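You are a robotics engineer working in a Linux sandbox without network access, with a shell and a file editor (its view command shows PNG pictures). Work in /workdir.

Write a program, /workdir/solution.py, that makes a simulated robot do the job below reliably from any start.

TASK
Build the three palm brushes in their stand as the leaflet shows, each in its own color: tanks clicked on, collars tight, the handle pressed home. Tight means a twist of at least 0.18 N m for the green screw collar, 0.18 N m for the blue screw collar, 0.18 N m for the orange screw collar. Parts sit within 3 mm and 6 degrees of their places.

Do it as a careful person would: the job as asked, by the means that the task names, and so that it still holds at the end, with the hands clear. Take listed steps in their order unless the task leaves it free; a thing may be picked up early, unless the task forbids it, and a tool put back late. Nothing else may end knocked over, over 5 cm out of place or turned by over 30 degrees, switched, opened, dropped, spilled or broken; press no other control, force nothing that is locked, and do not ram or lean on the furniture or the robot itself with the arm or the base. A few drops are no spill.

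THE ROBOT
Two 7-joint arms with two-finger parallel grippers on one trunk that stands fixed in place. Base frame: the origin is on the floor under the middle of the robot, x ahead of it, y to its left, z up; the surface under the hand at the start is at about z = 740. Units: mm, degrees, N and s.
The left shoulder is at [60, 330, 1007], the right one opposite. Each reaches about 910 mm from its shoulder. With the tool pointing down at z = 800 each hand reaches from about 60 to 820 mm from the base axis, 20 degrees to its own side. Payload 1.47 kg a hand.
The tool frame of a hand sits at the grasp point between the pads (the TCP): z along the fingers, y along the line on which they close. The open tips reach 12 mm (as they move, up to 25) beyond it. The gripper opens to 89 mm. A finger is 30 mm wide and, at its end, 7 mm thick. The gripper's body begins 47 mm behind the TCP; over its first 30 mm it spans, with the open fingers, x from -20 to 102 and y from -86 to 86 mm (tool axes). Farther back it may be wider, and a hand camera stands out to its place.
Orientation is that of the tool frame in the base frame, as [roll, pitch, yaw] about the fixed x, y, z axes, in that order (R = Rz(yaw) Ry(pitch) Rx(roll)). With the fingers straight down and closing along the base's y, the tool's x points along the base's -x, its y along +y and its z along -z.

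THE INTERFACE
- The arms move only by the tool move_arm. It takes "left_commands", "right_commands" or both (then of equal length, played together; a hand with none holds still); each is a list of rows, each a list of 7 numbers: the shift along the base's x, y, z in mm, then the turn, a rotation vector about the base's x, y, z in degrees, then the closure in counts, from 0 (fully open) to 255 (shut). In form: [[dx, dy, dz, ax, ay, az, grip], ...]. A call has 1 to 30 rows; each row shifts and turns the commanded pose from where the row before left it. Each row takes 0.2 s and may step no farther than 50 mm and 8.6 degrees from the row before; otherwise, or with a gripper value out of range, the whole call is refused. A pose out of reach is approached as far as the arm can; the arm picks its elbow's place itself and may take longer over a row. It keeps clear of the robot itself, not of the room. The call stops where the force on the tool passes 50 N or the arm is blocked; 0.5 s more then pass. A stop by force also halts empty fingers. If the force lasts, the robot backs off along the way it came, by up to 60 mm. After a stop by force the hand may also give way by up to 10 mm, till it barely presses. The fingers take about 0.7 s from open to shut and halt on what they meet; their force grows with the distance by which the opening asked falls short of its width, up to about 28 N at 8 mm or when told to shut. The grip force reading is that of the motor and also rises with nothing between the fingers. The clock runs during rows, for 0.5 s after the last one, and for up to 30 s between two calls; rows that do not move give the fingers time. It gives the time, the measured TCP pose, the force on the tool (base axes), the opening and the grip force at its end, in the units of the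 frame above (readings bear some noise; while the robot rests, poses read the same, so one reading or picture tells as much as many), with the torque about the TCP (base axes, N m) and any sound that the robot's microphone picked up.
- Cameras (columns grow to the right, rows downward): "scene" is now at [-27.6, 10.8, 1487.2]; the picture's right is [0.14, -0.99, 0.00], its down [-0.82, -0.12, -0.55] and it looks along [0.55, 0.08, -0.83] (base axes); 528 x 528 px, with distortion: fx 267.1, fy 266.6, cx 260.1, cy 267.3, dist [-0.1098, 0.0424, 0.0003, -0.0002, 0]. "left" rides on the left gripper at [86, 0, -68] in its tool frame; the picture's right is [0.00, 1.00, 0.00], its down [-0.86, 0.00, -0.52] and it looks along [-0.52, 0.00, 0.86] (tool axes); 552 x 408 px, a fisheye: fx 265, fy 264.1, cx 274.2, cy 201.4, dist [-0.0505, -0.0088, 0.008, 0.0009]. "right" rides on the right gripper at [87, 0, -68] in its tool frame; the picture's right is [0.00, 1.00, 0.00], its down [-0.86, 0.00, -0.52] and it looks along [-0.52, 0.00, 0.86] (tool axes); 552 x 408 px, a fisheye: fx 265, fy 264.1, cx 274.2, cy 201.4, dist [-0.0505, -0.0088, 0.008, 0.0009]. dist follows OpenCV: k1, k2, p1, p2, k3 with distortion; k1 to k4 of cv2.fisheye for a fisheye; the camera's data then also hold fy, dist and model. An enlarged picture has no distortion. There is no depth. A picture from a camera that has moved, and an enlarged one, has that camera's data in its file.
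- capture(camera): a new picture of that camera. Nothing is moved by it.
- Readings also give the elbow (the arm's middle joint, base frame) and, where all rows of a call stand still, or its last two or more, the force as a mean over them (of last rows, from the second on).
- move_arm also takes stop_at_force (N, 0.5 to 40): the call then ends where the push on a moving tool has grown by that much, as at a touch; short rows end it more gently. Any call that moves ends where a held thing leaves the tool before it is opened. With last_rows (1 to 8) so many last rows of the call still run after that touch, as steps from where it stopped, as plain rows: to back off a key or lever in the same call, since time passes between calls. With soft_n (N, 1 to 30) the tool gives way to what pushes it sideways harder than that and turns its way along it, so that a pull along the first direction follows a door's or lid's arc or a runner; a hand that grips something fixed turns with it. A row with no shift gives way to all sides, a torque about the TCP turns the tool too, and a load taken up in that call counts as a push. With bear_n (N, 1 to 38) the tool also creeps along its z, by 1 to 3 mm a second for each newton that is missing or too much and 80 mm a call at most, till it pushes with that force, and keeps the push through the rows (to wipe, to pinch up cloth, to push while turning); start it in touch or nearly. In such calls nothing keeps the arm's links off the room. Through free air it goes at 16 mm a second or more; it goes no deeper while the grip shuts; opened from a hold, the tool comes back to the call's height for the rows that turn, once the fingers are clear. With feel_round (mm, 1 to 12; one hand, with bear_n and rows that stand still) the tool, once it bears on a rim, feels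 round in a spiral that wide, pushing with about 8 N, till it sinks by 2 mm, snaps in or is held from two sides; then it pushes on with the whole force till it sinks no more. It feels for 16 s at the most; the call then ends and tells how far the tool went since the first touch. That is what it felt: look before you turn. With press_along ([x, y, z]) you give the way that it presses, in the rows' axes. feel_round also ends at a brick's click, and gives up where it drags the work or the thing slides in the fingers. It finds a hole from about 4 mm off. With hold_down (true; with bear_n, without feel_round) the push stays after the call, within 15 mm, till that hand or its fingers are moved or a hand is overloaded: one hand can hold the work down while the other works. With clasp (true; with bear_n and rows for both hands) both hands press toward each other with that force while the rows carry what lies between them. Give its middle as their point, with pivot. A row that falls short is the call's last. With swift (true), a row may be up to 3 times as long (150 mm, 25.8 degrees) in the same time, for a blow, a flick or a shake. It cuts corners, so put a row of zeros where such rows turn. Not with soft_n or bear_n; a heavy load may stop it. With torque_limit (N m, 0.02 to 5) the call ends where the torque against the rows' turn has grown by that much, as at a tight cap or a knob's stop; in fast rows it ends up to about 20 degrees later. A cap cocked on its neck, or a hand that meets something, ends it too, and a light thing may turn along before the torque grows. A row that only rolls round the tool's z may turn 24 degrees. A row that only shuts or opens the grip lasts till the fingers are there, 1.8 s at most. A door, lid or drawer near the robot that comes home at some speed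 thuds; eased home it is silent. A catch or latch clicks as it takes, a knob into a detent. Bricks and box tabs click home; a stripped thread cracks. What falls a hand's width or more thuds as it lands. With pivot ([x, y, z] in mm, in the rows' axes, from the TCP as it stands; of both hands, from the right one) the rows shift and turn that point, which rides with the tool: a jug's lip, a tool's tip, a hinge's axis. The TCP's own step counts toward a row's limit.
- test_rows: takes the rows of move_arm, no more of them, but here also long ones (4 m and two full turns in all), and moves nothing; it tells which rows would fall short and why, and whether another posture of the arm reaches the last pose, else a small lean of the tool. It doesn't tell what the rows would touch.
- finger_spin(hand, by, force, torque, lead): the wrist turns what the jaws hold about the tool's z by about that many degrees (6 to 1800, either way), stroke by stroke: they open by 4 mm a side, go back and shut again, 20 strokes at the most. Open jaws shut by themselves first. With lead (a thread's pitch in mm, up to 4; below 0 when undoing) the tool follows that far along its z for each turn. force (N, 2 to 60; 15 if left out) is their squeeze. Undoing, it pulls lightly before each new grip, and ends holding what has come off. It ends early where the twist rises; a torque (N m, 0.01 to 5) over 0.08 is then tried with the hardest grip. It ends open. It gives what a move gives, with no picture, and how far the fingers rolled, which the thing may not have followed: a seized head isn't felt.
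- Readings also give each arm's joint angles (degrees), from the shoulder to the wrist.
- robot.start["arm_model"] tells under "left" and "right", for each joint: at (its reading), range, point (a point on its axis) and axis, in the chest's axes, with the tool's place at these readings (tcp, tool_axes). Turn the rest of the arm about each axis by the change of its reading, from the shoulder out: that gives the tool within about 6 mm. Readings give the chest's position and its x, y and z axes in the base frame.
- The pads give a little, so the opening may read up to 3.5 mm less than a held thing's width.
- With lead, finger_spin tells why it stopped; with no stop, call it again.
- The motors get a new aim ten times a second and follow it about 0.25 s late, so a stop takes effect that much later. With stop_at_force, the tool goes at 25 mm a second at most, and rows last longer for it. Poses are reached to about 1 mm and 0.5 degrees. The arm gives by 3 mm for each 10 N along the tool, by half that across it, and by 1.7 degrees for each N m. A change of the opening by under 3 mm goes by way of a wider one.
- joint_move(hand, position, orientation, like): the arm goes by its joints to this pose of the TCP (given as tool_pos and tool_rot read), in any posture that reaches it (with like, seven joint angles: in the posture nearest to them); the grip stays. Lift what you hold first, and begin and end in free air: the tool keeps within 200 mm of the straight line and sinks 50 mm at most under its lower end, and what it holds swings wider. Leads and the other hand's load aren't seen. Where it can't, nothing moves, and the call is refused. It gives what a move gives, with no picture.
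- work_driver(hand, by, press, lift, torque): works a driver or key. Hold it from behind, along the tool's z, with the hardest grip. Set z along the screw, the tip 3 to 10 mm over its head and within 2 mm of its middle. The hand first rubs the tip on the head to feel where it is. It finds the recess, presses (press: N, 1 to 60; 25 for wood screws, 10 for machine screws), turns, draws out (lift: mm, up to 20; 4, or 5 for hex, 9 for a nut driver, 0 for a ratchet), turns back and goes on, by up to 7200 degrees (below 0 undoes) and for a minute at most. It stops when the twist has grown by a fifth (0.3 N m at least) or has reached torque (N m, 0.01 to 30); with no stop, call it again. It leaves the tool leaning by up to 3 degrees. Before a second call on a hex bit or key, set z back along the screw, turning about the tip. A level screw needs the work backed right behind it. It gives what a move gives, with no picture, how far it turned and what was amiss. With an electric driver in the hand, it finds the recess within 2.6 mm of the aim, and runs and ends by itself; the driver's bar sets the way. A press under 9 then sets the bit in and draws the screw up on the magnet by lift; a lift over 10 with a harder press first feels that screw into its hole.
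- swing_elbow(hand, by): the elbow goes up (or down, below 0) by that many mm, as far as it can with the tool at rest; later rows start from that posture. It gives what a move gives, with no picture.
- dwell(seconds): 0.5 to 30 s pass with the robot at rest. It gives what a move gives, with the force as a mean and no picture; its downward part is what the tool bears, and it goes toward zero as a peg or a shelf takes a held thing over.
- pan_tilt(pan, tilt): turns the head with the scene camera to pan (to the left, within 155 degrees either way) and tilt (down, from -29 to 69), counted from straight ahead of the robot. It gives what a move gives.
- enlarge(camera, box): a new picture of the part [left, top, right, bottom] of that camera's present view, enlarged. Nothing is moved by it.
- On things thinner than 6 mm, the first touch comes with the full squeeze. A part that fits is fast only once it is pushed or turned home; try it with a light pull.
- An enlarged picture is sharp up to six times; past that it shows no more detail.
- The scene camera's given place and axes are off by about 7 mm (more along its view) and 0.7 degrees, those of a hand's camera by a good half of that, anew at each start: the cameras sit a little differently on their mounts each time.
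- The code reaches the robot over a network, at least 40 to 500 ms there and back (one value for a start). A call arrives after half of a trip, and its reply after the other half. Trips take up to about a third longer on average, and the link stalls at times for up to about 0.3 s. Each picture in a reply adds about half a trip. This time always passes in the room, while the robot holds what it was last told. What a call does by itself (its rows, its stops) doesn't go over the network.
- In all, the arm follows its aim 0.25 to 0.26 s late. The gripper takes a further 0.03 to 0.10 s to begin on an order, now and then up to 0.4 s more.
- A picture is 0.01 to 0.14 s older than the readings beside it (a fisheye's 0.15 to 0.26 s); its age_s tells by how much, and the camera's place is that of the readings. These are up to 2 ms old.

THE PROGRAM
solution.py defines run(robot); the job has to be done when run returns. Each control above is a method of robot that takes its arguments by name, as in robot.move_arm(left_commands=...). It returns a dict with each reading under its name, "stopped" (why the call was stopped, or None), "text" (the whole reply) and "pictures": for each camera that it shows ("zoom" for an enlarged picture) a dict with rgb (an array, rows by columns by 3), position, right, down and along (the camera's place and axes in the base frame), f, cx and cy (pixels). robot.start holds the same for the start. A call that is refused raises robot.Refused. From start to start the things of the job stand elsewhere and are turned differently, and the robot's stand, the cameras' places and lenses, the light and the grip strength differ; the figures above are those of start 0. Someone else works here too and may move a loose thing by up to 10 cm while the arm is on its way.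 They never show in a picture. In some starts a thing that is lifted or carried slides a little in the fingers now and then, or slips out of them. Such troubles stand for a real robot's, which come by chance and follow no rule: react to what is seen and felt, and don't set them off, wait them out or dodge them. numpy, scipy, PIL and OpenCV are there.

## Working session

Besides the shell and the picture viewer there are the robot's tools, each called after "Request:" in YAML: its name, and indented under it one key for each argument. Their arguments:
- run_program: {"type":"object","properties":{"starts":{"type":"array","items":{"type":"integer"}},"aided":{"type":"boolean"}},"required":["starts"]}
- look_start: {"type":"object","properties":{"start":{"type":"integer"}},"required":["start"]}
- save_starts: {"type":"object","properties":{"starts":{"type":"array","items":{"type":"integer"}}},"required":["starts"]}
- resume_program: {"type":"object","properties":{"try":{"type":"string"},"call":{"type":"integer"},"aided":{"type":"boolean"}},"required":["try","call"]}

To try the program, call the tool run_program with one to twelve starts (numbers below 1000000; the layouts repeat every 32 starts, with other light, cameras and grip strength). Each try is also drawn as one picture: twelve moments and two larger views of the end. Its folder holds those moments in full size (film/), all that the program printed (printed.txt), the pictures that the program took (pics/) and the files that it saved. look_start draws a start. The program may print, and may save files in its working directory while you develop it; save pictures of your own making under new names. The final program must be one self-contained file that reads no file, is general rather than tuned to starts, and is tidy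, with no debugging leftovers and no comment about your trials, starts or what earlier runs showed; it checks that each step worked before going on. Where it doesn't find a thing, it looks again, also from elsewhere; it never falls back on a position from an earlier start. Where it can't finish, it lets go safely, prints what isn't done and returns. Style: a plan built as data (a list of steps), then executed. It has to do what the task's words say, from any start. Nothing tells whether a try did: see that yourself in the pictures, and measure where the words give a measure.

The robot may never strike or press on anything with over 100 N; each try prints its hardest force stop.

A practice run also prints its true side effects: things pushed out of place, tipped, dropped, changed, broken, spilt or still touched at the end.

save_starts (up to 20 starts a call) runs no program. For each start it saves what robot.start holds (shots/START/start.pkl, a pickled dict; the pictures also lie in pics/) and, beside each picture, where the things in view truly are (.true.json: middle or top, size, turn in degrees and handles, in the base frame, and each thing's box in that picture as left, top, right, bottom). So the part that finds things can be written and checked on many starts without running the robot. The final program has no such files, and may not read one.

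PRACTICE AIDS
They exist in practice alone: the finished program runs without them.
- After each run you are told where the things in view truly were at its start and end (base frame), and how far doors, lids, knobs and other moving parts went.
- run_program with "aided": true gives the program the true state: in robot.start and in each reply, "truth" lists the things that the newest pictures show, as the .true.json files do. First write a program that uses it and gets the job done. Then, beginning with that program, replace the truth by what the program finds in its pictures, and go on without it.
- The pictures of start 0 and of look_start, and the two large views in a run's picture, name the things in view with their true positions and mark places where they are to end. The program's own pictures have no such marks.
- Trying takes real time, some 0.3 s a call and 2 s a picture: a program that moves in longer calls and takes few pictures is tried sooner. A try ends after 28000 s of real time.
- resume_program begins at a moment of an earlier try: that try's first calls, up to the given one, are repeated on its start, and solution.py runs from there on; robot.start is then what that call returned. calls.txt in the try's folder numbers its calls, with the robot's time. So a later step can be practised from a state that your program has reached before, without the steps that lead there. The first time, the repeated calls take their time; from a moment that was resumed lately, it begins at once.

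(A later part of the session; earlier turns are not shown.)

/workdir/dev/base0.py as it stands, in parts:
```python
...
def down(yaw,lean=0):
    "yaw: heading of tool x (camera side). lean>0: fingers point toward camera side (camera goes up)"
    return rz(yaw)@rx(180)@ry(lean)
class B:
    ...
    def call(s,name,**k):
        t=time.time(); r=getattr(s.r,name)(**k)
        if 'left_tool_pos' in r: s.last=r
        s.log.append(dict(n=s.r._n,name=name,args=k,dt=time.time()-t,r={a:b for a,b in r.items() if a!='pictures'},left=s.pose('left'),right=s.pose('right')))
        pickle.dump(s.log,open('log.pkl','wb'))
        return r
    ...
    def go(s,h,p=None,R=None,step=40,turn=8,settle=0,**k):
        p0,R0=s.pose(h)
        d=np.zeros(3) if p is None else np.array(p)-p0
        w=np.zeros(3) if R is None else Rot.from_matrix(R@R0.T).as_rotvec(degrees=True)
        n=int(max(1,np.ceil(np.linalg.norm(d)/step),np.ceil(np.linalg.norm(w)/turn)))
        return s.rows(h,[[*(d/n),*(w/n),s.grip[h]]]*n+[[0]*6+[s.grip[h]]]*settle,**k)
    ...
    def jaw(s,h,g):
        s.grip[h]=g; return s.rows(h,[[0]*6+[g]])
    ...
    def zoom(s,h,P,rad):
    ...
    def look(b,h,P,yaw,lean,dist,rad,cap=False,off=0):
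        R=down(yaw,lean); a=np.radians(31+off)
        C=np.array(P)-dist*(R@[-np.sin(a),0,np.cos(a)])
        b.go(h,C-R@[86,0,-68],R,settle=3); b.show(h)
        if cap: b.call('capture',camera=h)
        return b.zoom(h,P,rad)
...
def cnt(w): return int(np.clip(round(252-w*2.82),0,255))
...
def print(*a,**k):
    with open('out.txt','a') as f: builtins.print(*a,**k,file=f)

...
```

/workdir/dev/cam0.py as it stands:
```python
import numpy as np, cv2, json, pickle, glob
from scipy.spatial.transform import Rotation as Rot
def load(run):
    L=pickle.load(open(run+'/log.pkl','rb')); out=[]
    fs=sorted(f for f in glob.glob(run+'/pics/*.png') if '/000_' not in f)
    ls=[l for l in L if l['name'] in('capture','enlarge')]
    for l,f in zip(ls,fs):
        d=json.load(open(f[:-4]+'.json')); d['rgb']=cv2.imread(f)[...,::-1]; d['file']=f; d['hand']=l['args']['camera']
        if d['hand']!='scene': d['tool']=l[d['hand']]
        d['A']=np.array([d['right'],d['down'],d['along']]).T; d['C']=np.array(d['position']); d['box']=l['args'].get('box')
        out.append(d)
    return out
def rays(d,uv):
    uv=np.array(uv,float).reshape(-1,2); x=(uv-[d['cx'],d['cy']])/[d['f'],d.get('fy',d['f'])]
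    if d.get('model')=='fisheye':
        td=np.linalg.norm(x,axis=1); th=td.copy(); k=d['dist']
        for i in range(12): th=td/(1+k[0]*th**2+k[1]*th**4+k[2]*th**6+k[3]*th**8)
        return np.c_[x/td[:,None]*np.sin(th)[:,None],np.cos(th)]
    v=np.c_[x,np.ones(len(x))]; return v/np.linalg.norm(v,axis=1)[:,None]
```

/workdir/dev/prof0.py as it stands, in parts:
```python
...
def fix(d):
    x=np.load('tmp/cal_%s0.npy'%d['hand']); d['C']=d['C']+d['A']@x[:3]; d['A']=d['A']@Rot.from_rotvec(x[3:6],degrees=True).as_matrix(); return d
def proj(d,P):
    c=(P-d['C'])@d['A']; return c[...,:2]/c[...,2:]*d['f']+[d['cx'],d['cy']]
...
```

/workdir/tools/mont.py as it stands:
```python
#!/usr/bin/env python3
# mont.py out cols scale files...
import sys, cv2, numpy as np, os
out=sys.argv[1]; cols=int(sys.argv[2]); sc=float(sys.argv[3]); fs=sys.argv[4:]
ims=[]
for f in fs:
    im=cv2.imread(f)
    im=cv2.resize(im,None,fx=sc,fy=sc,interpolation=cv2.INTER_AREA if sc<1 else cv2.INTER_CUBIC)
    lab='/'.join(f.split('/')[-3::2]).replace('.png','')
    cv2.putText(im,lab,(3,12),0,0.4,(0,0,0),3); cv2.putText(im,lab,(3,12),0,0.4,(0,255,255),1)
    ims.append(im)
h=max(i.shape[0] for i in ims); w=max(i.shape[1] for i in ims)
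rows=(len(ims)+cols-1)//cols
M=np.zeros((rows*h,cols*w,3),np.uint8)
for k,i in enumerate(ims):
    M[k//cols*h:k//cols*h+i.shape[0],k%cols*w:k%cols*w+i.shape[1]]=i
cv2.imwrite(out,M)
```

```bash
cd /workdir
cat dev/base0.py > solution.py; cat >> solution.py <<'EOF'
def run(robot):
    b=B(robot); h='right'; o='left'
    b.call('move_arm',left_commands=[[0,0,0,0,0,-18,0]]*10,right_commands=[[0,0,0,0,0,-18,0]]*10)
    b.jaw(h,cnt(51))
    b.go(h,[480,-130,930],down(0))
    b.go(o,[470,330,1050],down(-90,45))
    P=[480,-130,1030]
    b.look(o,P,-90,90,400,190,off=-31)
    b.go(h,[480,-130,930],down(-90),settle=2); b.zoom(o,P,190)
    b.zoom(o,[480,-130,950],80)
    b.jaw(h,cnt(25)); b.zoom(o,[480,-130,950],80)
    b.go(h,[480,-130,930],down(0),settle=2); b.zoom(o,[480,-130,950],80)
    b.go(o,[450,350,1050],down(0)); b.jaw(h,0)
    b.go(h,[520,-100,1000],down(-90,30))
    b.look(h,[521,-299,820],-90,70,260,85,off=-25)
    b.look(h,[521,-299,820],-50,50,260,85,off=-20)
    b.look(h,[521,-299,820],0,30,300,85,off=-10)
    for yaw,lean in((0,40),(-60,40),(30,0)):
        b.look(h,[606,2,770],yaw,lean,200,25,off=-10)
EOF
```

```text
(no output)
```

Request:
run_program:
  starts: [0]
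  aided: true

```text
start 0: the program ran to its end; ended at 44 s after 28 calls; force stops 0; side effects: none; picture: runs/014_start0/film.png
truly, at the start (base frame, mm): green brush head middle [538.0, 224.0, 770.0], turned 96.0 degrees; soap valve middle [378.0, 51.0, 763.0], turned -29.0 degrees; soap plunger middle [434.0, -307.0, 772.0], turned 177.0 degrees; green push button middle [396.0, -193.0, 761.0], turned 85.0 degrees; blue brush head middle [603.0, 371.0, 770.0], turned 65.0 degrees; soap valve middle [664.0, 25.0, 763.0], turned 57.0 degrees; soap plunger middle [437.0, -243.0, 772.0], turned 21.0 degrees; blue push button middle [567.0, -236.0, 761.0], turned 171.0 degrees; orange brush head middle [428.0, 190.0, 770.0], turned 26.0 degrees; soap valve middle [417.0, -147.0, 763.0], turned -32.0 degrees; soap plunger middle [432.0, 3.0, 772.0], turned -56.0 degrees; orange push button middle [618.0, -347.0, 757.0], turned 52.0 degrees; green soap tank middle [387.0, 423.0, 776.0], turned 48.0 degrees; green screw collar middle [679.0, -128.0, 759.0], turned -55.0 degrees; blue soap tank middle [444.0, 498.0, 764.0], turned 130.0 degrees; blue screw collar middle [520.0, -150.0, 760.0], turned -90.0 degrees
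truly, at the end (base frame, mm): green brush head middle [538.0, 224.0, 770.0], turned 96.0 degrees; soap valve middle [378.0, 51.0, 763.0], turned -29.0 degrees; soap plunger middle [434.0, -307.0, 772.0], turned 177.0 degrees; green push button middle [396.0, -193.0, 761.0], turned 85.0 degrees; blue brush head middle [603.0, 371.0, 770.0], turned 65.0 degrees; soap valve middle [664.0, 25.0, 763.0], turned 57.0 degrees; soap plunger middle [437.0, -243.0, 772.0], turned 21.0 degrees; blue push button middle [567.0, -236.0, 761.0], turned 171.0 degrees; orange brush head middle [428.0, 190.0, 770.0], turned 26.0 degrees; soap valve middle [417.0, -147.0, 763.0], turned -32.0 degrees; soap plunger middle [432.0, 3.0, 772.0], turned -56.0 degrees; orange push button middle [618.0, -347.0, 757.0], turned 52.0 degrees; green soap tank middle [387.0, 423.0, 776.0], turned 48.0 degrees; green screw collar middle [679.0, -128.0, 759.0], turned -55.0 degrees; blue soap tank middle [444.0, 498.0, 764.0], turned 130.0 degrees; blue screw collar middle [520.0, -150.0, 760.0], turned -90.0 degrees
```

```bash
cd /workdir; R=$(ls -d runs/* | tail -1); echo $R; grep -v '\[\]$' $R/out.txt | cut -c1-300; cat > dev/t.py <<EOF
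import sys; sys.path.insert(0,'dev')
from prof0 import *
run='$R'
L=pickle.load(open(run+'/log.pkl','rb')); W=[fix(v) for v in load(run)]; ls=[l for l in L if l['name']=='enlarge']
ims=[]
for k in range(5):
    d=W[k]; p,R=ls[k]['right']; im=np.ascontiguousarray(d['rgb'][...,::-1]); ax=0 if k in(0,4) else 1
    st=50 if k<2 else 20
    for a in range(-200,201,st):
        for z in range(-300,41,st):
            q=np.zeros(3); q[ax]=a; q[2]=z; u=tuple(proj(d,p+R@q).round().astype(int).tolist())
            cv2.drawMarker(im,u,(0,0,255),0,6)
            if a==0: cv2.putText(im,str(z),u,0,.35,(255,100,0))
            if z==0: cv2.putText(im,str(a),u,0,.35,(255,100,0))
    ims.append(im)
ims.append(W[5]['rgb'][...,::-1])
cv2.imwrite('tmp/m.png',np.vstack([np.hstack(ims[:3]),np.hstack(ims[3:])]))
EOF
python3 dev/t.py
```

```text
runs/014_start0
```

View /workdir/tmp/m.png

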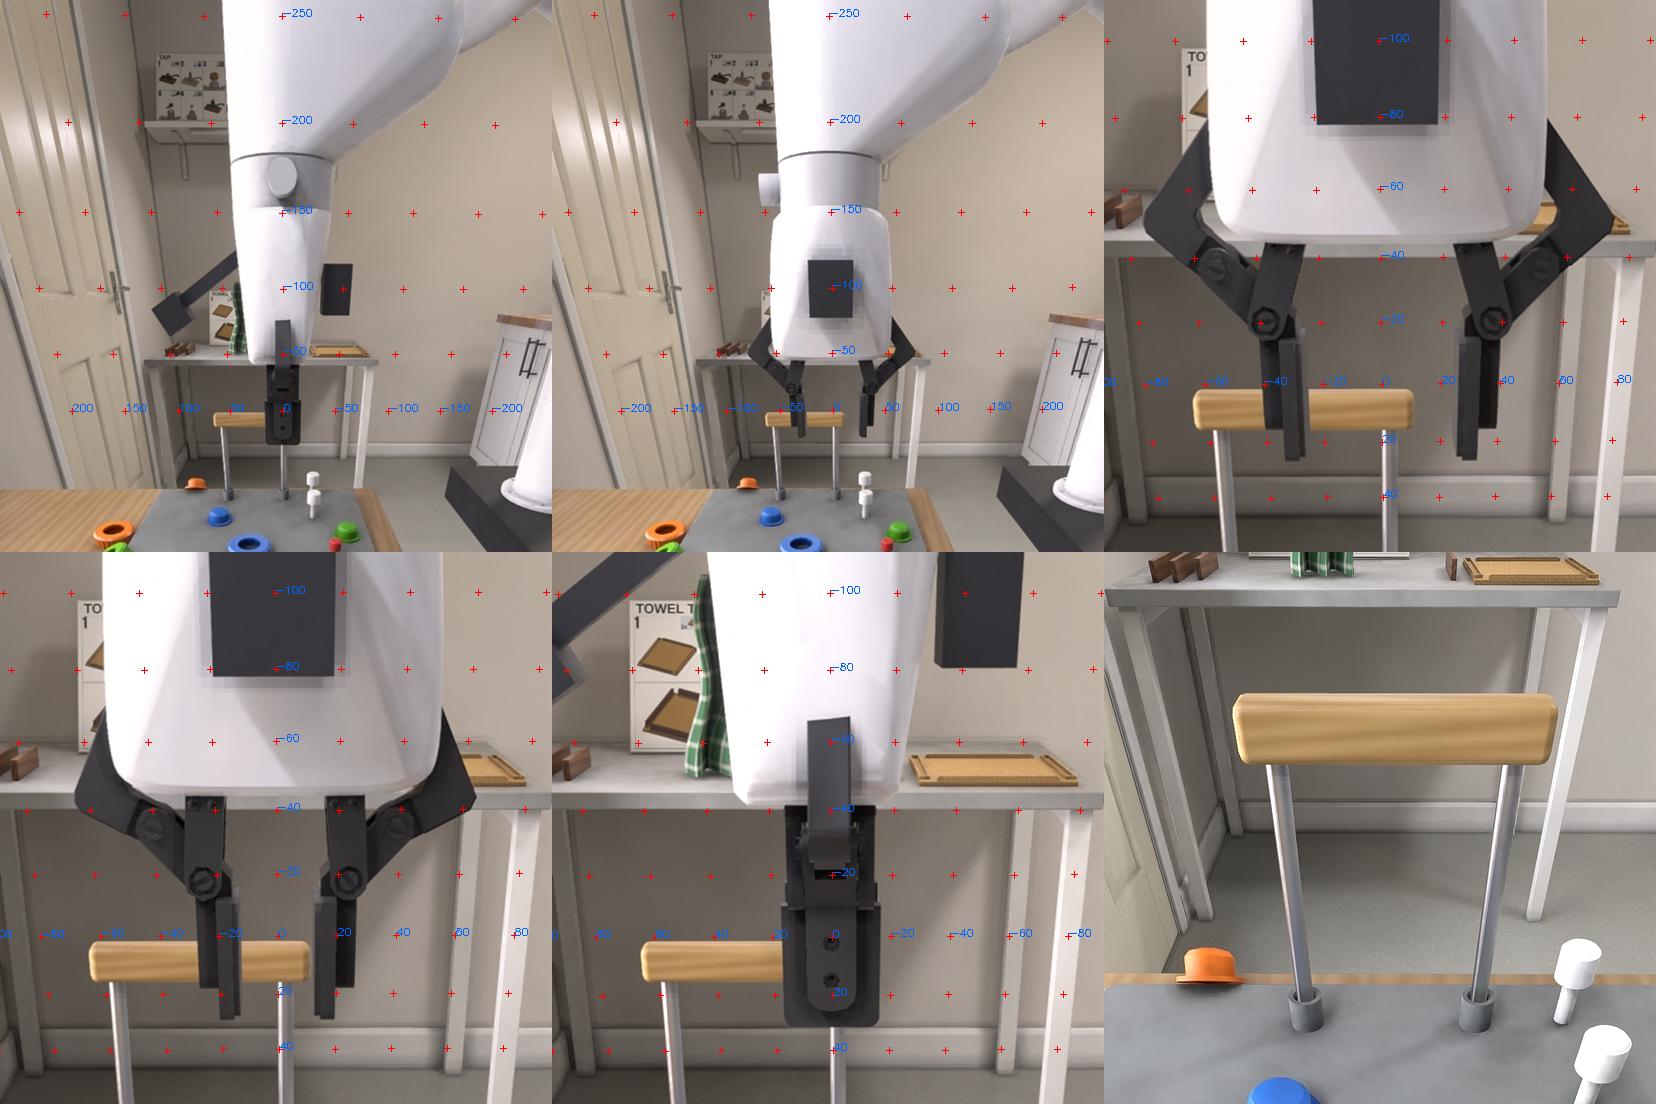

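```bash
cd /workdir
cat > dev/t.py <<'EOF'
import sys; sys.path.insert(0,'dev')
from prof0 import *
st=pickle.load(open('shots/0/start.pkl','rb'))
def fk(h,q):
    m=st['arm_model'][h]; R=np.eye(3); t=np.array(st['chest position'],float); P=[];A=[]
    for a,p,ax,x in zip(m['at'],m['point'],m['axis'],q):
        P.append(t+R@p); A.append(R@ax)
        Q=Rot.from_rotvec(np.array(ax)/np.linalg.norm(ax)*(x-a),degrees=True).as_matrix()
        t=t+R@(p-Q@p); R=R@Q
    p=R@m['tcp']+t; A=np.array(A)
    return p, R@np.array(m['tool_axes']).T, np.vstack([np.cross(A,p-np.array(P)).T/1000,A.T])
from scipy.spatial.transform import Slerp
for run in ('006','007'):
  L=[l for l in pickle.load(open(f'runs/{run}_start0/log.pkl','rb')) if l['name']=='move_arm']
  for a,b in zip(L,L[1:]):
    for h in ('left','right'):
        rows=b['args'].get(h+'_commands')
        if not rows or len(rows)<9 or b['r']['stopped']: continue
        q=np.array(a['r'][h+'_joint angles']); p,R,_=fk(h,q)
        for r in rows:
            p=p+r[:3]; R=Rot.from_rotvec(r[3:6],degrees=True).as_matrix()@R
            for i in range(4):
                pp,RR,J=fk(h,q); q=q+np.degrees(np.linalg.pinv(J)@np.r_[(p-pp)/1000,Rot.from_matrix(R@RR.T).as_rotvec()])
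        q1=np.array(b['r'][h+'_joint angles'])
        if np.abs(q1-a['r'][h+'_joint angles']).max()>60: print(h[0],len(rows),round(b['r']['clock']-a['r']['clock'],1),q1.round(0),(q1-q).round(0)[[0,2,6]])
EOF
python3 dev/t.py | head -32; tools/mont.py tmp/m.png 5 0.55 $(ls runs/014_start0/pics/*zoom.png| tail -5)
```

```text
r 15 3.6 [ 22.  35.  21.  82. -14.  66. -45.] [ 0. -0.  0.]
r 11 2.8 [ 48.  15.  -1. 123. -59.  29.  96.] [0. 0. 1.]
r 10 2.6 [24. 32.  8. 82.  6. 66. 88.] [-0.  0.  0.]
r 9 2.5 [ 13. -25.   0. 135.   0.  70.  13.] [ 1. -1.  0.]
l 22 5.0 [-42. -14.  23. 118.   6.  74. -11.] [ 2. -1.  0.]
l 15 3.6 [  8.  25.  26.  98. -12.  61. 127.] [ 0. -1. -0.]
l 15 3.6 [ -6.  31.  44.  96. -24.  63. -45.] [-1.  1.  0.]
l 12 3.0 [ 14.  42.  32.  69. -24.  84. -15.] [ 1. -1. -1.]
l 14 3.5 [ -9.   5.  38. 106.  -4.  70. 120.] [ 2. -2. -0.]
r 15 3.8 [  0. -15.  10. 127.   3.  68.   9.] [-2.  1. -0.]
l 12 2.9 [-17.  20.  43. 105. -16.  61.  32.] [-0.  0.  0.]
r 11 2.9 [  4.   4.  25. 107.  -2.  69. 119.] [ 1. -1. -0.]
l 18 4.1 [  -4.   30.    9.  125.   92.   84. -155.] [-2.  2. -0.]
l 15 3.7 [-25. -18.  32. 126.  10.  69.   3.] [-2.  2. -1.]
r 12 3.1 [ 27.  53.  34.  52. -27.  82.  54.] [ 1. -0. -0.]
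r 11 2.7 [-17. -17.  25. 127.   8.  68.   5.] [ 2. -3.  0.]
l 11 2.8 [-34.   9.  65. 106.  -9.  70. 124.] [ 3. -4. -1.]
r 15 3.7 [-14. -16.  23. 127.   7.  68.   6.] [-1.  1.  0.]
l 12 3.0 [-36.  33.  69. 104. -34.  67.  44.] [ 1. -1. -1.]
r 12 3.0 [ -1. -11.  14. 140.   3.  51. -79.] [ 1. -1.  1.]
r 25 5.7 [ -0.   4.  29. 107.  -2.  69. 119.] [ 2. -2. -0.]
l 19 4.4 [-72. 118.  77. 129. -41.  33. -76.] [ 2. -1. -6.]
l 16 3.9 [-112.   24.  130.  126.  -19.   71.   28.] [-1.  1. -1.]
r 12 2.9 [ 24.  53.  38.  54. -30.  82.  55.] [-0.  1.  0.]
r 10 2.6 [-19. -20.  40. 144.  16.  53.   9.] [ 1. -1.  0.]
r 14 3.5 [-29.   8.  60. 107.  -7.  70. 123.] [ 1. -1. -0.]
l 18 4.2 [-71. 113.  77. 130. -34.  30. -80.] [ 1. -0. -4.]
l 15 3.7 [-120.   21.  137.  127.  -15.   69.   24.] [-1.  1. -1.]
r 12 3.1 [ 19.  58.  55.  54. -44.  86.  60.] [ 0. -1.  0.]
```

View /workdir/tmp/m.png

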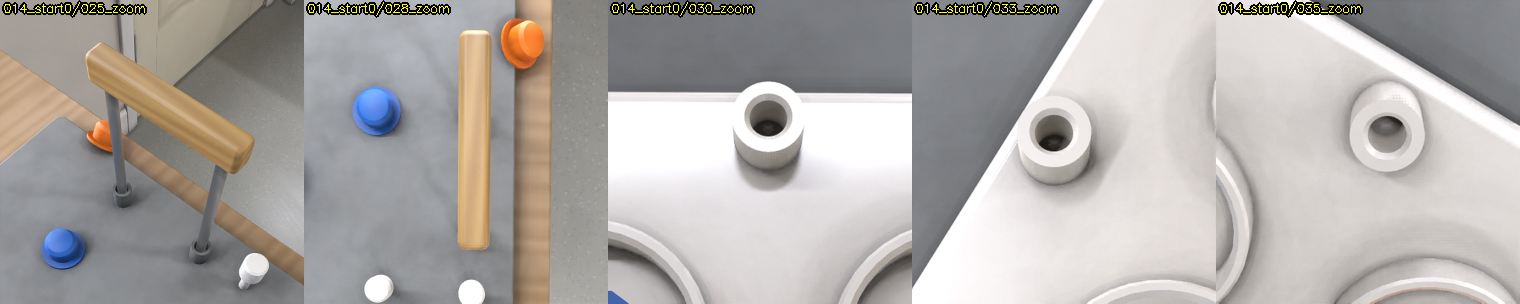

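```bash
cd /workdir
mkdir -p src; cat > src/a_head.py <<'EOF'
"""Build three palm brushes in their stand and press the carrying handle home.

The head camera surveys the table. Each hand calibrates its own camera on the stand's
color dots and then measures every part, on the table, in its fingers and in its place,
by fitting the part's outline to the picture. Parts that lean, lie or stand on their
head are first set upright. Units: mm, degrees, N, N m.
"""
import itertools
from collections import namedtuple
from functools import cached_property

import cv2
import numpy as np
from numpy.linalg import norm
from scipy.optimize import least_squares
from scipy.spatial.transform import Rotation

COLORS = ("green", "blue", "orange")

# Heights in the base frame.
TABLE_Z = 740.0
BOARD_Z = TABLE_Z + 12
PLATE_Z = BOARD_Z + 10

# The kit, in the stand's frame: origin under the middle seat, x away from the robot.
SEAT_PITCH = 86.0
DOT_AREA = 630.0
PLATE_CENTRE, PLATE_HALF = (12.0, 0.0), (54.0, 130.0)
BOARD_CENTRE, BOARD_HALF = (-38.0, 0.0), (155.0, 385.0)
SOCKET_X, SOCKET_TOP = 48.0, PLATE_Z + 14


class Trouble(Exception):
    """Something did not work out; the step may be tried again."""
EOF
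cat > src/b_geometry.py <<'EOF'
# ------------------------------------------------------------------ geometry

UP = np.array([0.0, 0.0, 1.0])


def vec(*values):
    return np.array(values, float)


def unit(v):
    return v / np.maximum(norm(v, axis=-1, keepdims=True), 1e-9)


def spin(rotvec):
    """Rotation matrix of a rotation vector in degrees."""
    return cv2.Rodrigues(np.radians(np.asarray(rotvec, float)))[0]


def rotvec(matrix):
    return Rotation.from_matrix(matrix).as_rotvec(degrees=True)


def angle(a, b):
    return float(np.degrees(np.arccos(np.clip(unit(a) @ unit(b), -1, 1))))


def swing(a, b):
    """The shortest rotation vector that takes direction a to direction b."""
    axis = np.cross(a, b)
    if norm(axis) < 1e-6:
        axis = np.cross(a, vec(0.6, 0.8, 0))
    return unit(axis) * angle(a, b)


def heading(v):
    return float(np.degrees(np.arctan2(v[1], v[0])))


def level(degrees):
    """The level unit vector with this heading."""
    return vec(np.cos(np.radians(degrees)), np.sin(np.radians(degrees)), 0)


def wrap(degrees):
    return (degrees + 180) % 360 - 180


def downward(yaw, lean=0.0, toward=0.0):
    """Tool axes: fingers down, camera at heading yaw, then the fingers leaned toward a heading."""
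    return spin(level(toward - 90) * lean) @ spin(UP * yaw) @ np.diag([1.0, -1.0, -1.0])


def lean_and_yaw(axes):
    """Split tool axes into a level rotation vector and the yaw that precedes it."""
    lean = swing(-UP, axes[:, 2])
    return lean, heading(spin(-lean) @ axes[:, 0])


class Frame:
    """An origin p and axes R (as columns)."""

    def __init__(self, p, R=None):
        self.p = np.array(p, float)
        self.R = np.eye(3) if R is None else np.array(R, float)

    @classmethod
    def along(cls, p, axis):
        return cls(p, spin(swing(UP, axis)))

    @property
    def axis(self):
        return self.R[:, 2]

    @property
    def yaw(self):
        return heading(self.R[:, 0])

    def out(self, points):
        return np.asarray(points, float) @ self.R.T + self.p

    def into(self, points):
        return (np.asarray(points, float) - self.p) @ self.R

    def shifted(self, by):
        return Frame(self.p + by, self.R)

    def turned(self, by, about):
        turn = spin(by)
        return Frame(about + turn @ (self.p - about), turn @ self.R)

    def inverse(self):
        return Frame(-self.p @ self.R, self.R.T)

    def __matmul__(self, other):
        return Frame(self.out(other.p), self.R @ other.R)
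EOF
cat > dev/t.py <<'EOF'
import sys,pickle
exec(open('src/a_head.py').read()+open('src/b_geometry.py').read())
np.set_printoptions(precision=0,suppress=True,linewidth=170)
# rough stand poses from the start pictures
for s in range(16):
    st=pickle.load(open(f'shots/{s}/start.pkl','rb')); d=st['pictures']['scene']; A=np.array([d['right'],d['down'],d['along']]).T
    X,Y=np.meshgrid(np.arange(350,750.),np.arange(-250,300.)); P=np.stack([X,Y,X*0+762],-1).reshape(-1,3)
    K=np.array([[d['f'],0,d['cx']],[0,d['fy'],d['cy']],[0,0,1]])
    uv=cv2.projectPoints((P-d['position'])@A,np.zeros(3),np.zeros(3),K,d['dist'])[0].reshape(*X.shape,2).astype(np.float32)
    im=cv2.remap(d['rgb'],uv,None,1).astype(np.float32); r,g,b=cv2.GaussianBlur(im,(0,0),5).transpose(2,0,1)
    k=np.zeros((51,51),np.float32); cv2.circle(k,(25,25),22,1,3); w=cv2.filter2D(im.min(2),-1,k/k.sum())
    S=[np.maximum(x,0)*w**3 for x in(g-np.maximum(r,b),b-np.maximum(r,g),r-g)]; best=(0,)
    for a in range(-20,21):
        e=86*level(a+90); sh=lambda I,e: cv2.warpAffine(I,np.float32([[1,0,-e[0]],[0,1,-e[1]]]),I.shape[::-1])
        T=np.cbrt(sh(S[0],e).astype(float)*S[1]*sh(S[2],-e)); i=np.unravel_index(T.argmax(),T.shape)
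        if T[i]>best[0]: best=(T[i],X[i],Y[i],a)
    print(s,np.array(best[1:]),'L',np.array(st['left_tool_pos']),np.array(st['left_joint angles'])[[0,2,6]],'R',np.array(st['right_tool_pos']),np.array(st['right_joint angles'])[[0,2,6]],st['right_tool_rot'][2],st['head pan, tilt'],st['chest position'][2],d['f'],d['rgb'].shape[:2],st['pictures']['right']['f'],st['pictures']['right']['rgb'].shape[:2],st['pictures']['right'].get('model'))
EOF
python3 dev/t.py
```

```text
0 [547.  50.   0.] L [ 458.  448. 1039.] [-67.  44. 152.] R [518.  -9. 989.] [  14.   25. -140.] -180.0 [8.3, 56.3] 1006.9 267.1 (528, 528) 265.0 (408, 552) fisheye
1 [514.  98.  -1.] L [ 444.  486. 1066.] [-36.  13. 155.] R [ 462.   33. 1020.] [  34.    9. -136.] 180.0 [11.5, 49.1] 1006.9 256.5 (528, 528) 265.0 (408, 552) fisheye
2 [559.   4.   1.] L [ 459.  474. 1041.] [-91.  59. 142.] R [ 535.    7. 1010.] [  18.   22. -139.] 180.0 [-0.5, 52.7] 1006.9 229.4 (528, 528) 265.0 (408, 552) fisheye
3 [553.   1.   0.] L [ 466.  444. 1047.] [-24.   7. 163.] R [ 462.   16. 1072.] [  30.   12. -138.] -180.0 [5.2, 53.8] 1007.0 236.8 (528, 528) 265.0 (408, 552) fisheye
4 [564. 107.   0.] L [ 431.  428. 1099.] [-50.  28. 156.] R [ 462.  -18. 1066.] [  28.   10. -142.] -180.0 [7.8, 53.9] 1007.1 232.0 (528, 528) 265.0 (408, 552) fisheye
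5 [563.   0.   0.] L [ 478.  356. 1052.] [ -89.  118. -145.] R [454. -90. 993.] [  27.    4. -149.] 180.0 [0.1, 56.4] 1007.0 243.5 (528, 528) 265.0 (408, 552) fisheye
6 [610.  50.   1.] L [ 368.  281. 1099.] [  70.  -38. -141.] R [ 462.  -16. 1066.] [  28.   10. -141.] -180.0 [6.2, 51.7] 1007.0 273.2 (528, 528) 265.0 (408, 552) fisheye
7 [457.  -9.  -1.] L [ 402.  499. 1099.] [-64.  30. 143.] R [ 385.   69. 1053.] [  45.    7. -129.] -180.0 [0.6, 60.1] 1007.0 219.1 (528, 528) 265.0 (408, 552) fisheye
8 [562.  11.   0.] L [ 354.  360. 1094.] [-47.  27. 154.] R [ 462.   12. 1065.] [  29.   12. -138.] -180.0 [1.2, 54.1] 1007.0 275.2 (528, 528) 265.0 (408, 552) fisheye
9 [560.  -5.   1.] L [ 490.  437. 1037.] [-83.  61. 154.] R [ 388.  -51. 1082.] [  36.    4. -140.] -180.0 [-2.3, 48.5] 1007.0 295.1 (528, 528) 265.0 (408, 552) fisheye
10 [466. -47.  -1.] L [ 434.  311. 1062.] [  51.  -38. -161.] R [ 388.  -52. 1074.] [  36.    4. -140.] -180.0 [-1.5, 58.4] 1007.1 243.2 (528, 528) 265.0 (408, 552) fisheye
11 [458.  -6.   1.] L [ 424.  392. 1079.] [-71.  45. 148.] R [ 462.  -26. 1094.] [  28.   10. -142.] -180.0 [0.3, 57.7] 1006.9 217.9 (528, 528) 265.0 (408, 552) fisheye
12 [561.  51.   1.] L [ 470.  432. 1081.] [-86.  58. 148.] R [ 389.  -48. 1056.] [  37.    4. -140.] 180.0 [5.1, 53.8] 1007.1 267.0 (528, 528) 265.0 (408, 552) fisheye
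13 [457.   8.   0.] L [ 354.  502. 1099.] [-50.  15. 143.] R [ 462.   13. 1084.] [  36.    6. -139.] -180.0 [-1.2, 58.4] 1007.1 228.0 (528, 528) 265.0 (408, 552) fisheye
14 [451.  42.  -1.] L [ 369.  493. 1091.] [-66.  28. 138.] R [ 456.   78. 1046.] [  43.    3. -134.] -180.0 [7.0, 57.9] 1007.1 302.7 (528, 528) 265.0 (408, 552) fisheye
15 [569.  11.   0.] L [ 399.  403. 1075.] [-41.  22. 157.] R [ 462.   11. 1039.] [  31.   10. -138.] 180.0 [-1.7, 50.0] 1006.9 280.6 (528, 528) 265.0 (408, 552) fisheye
```

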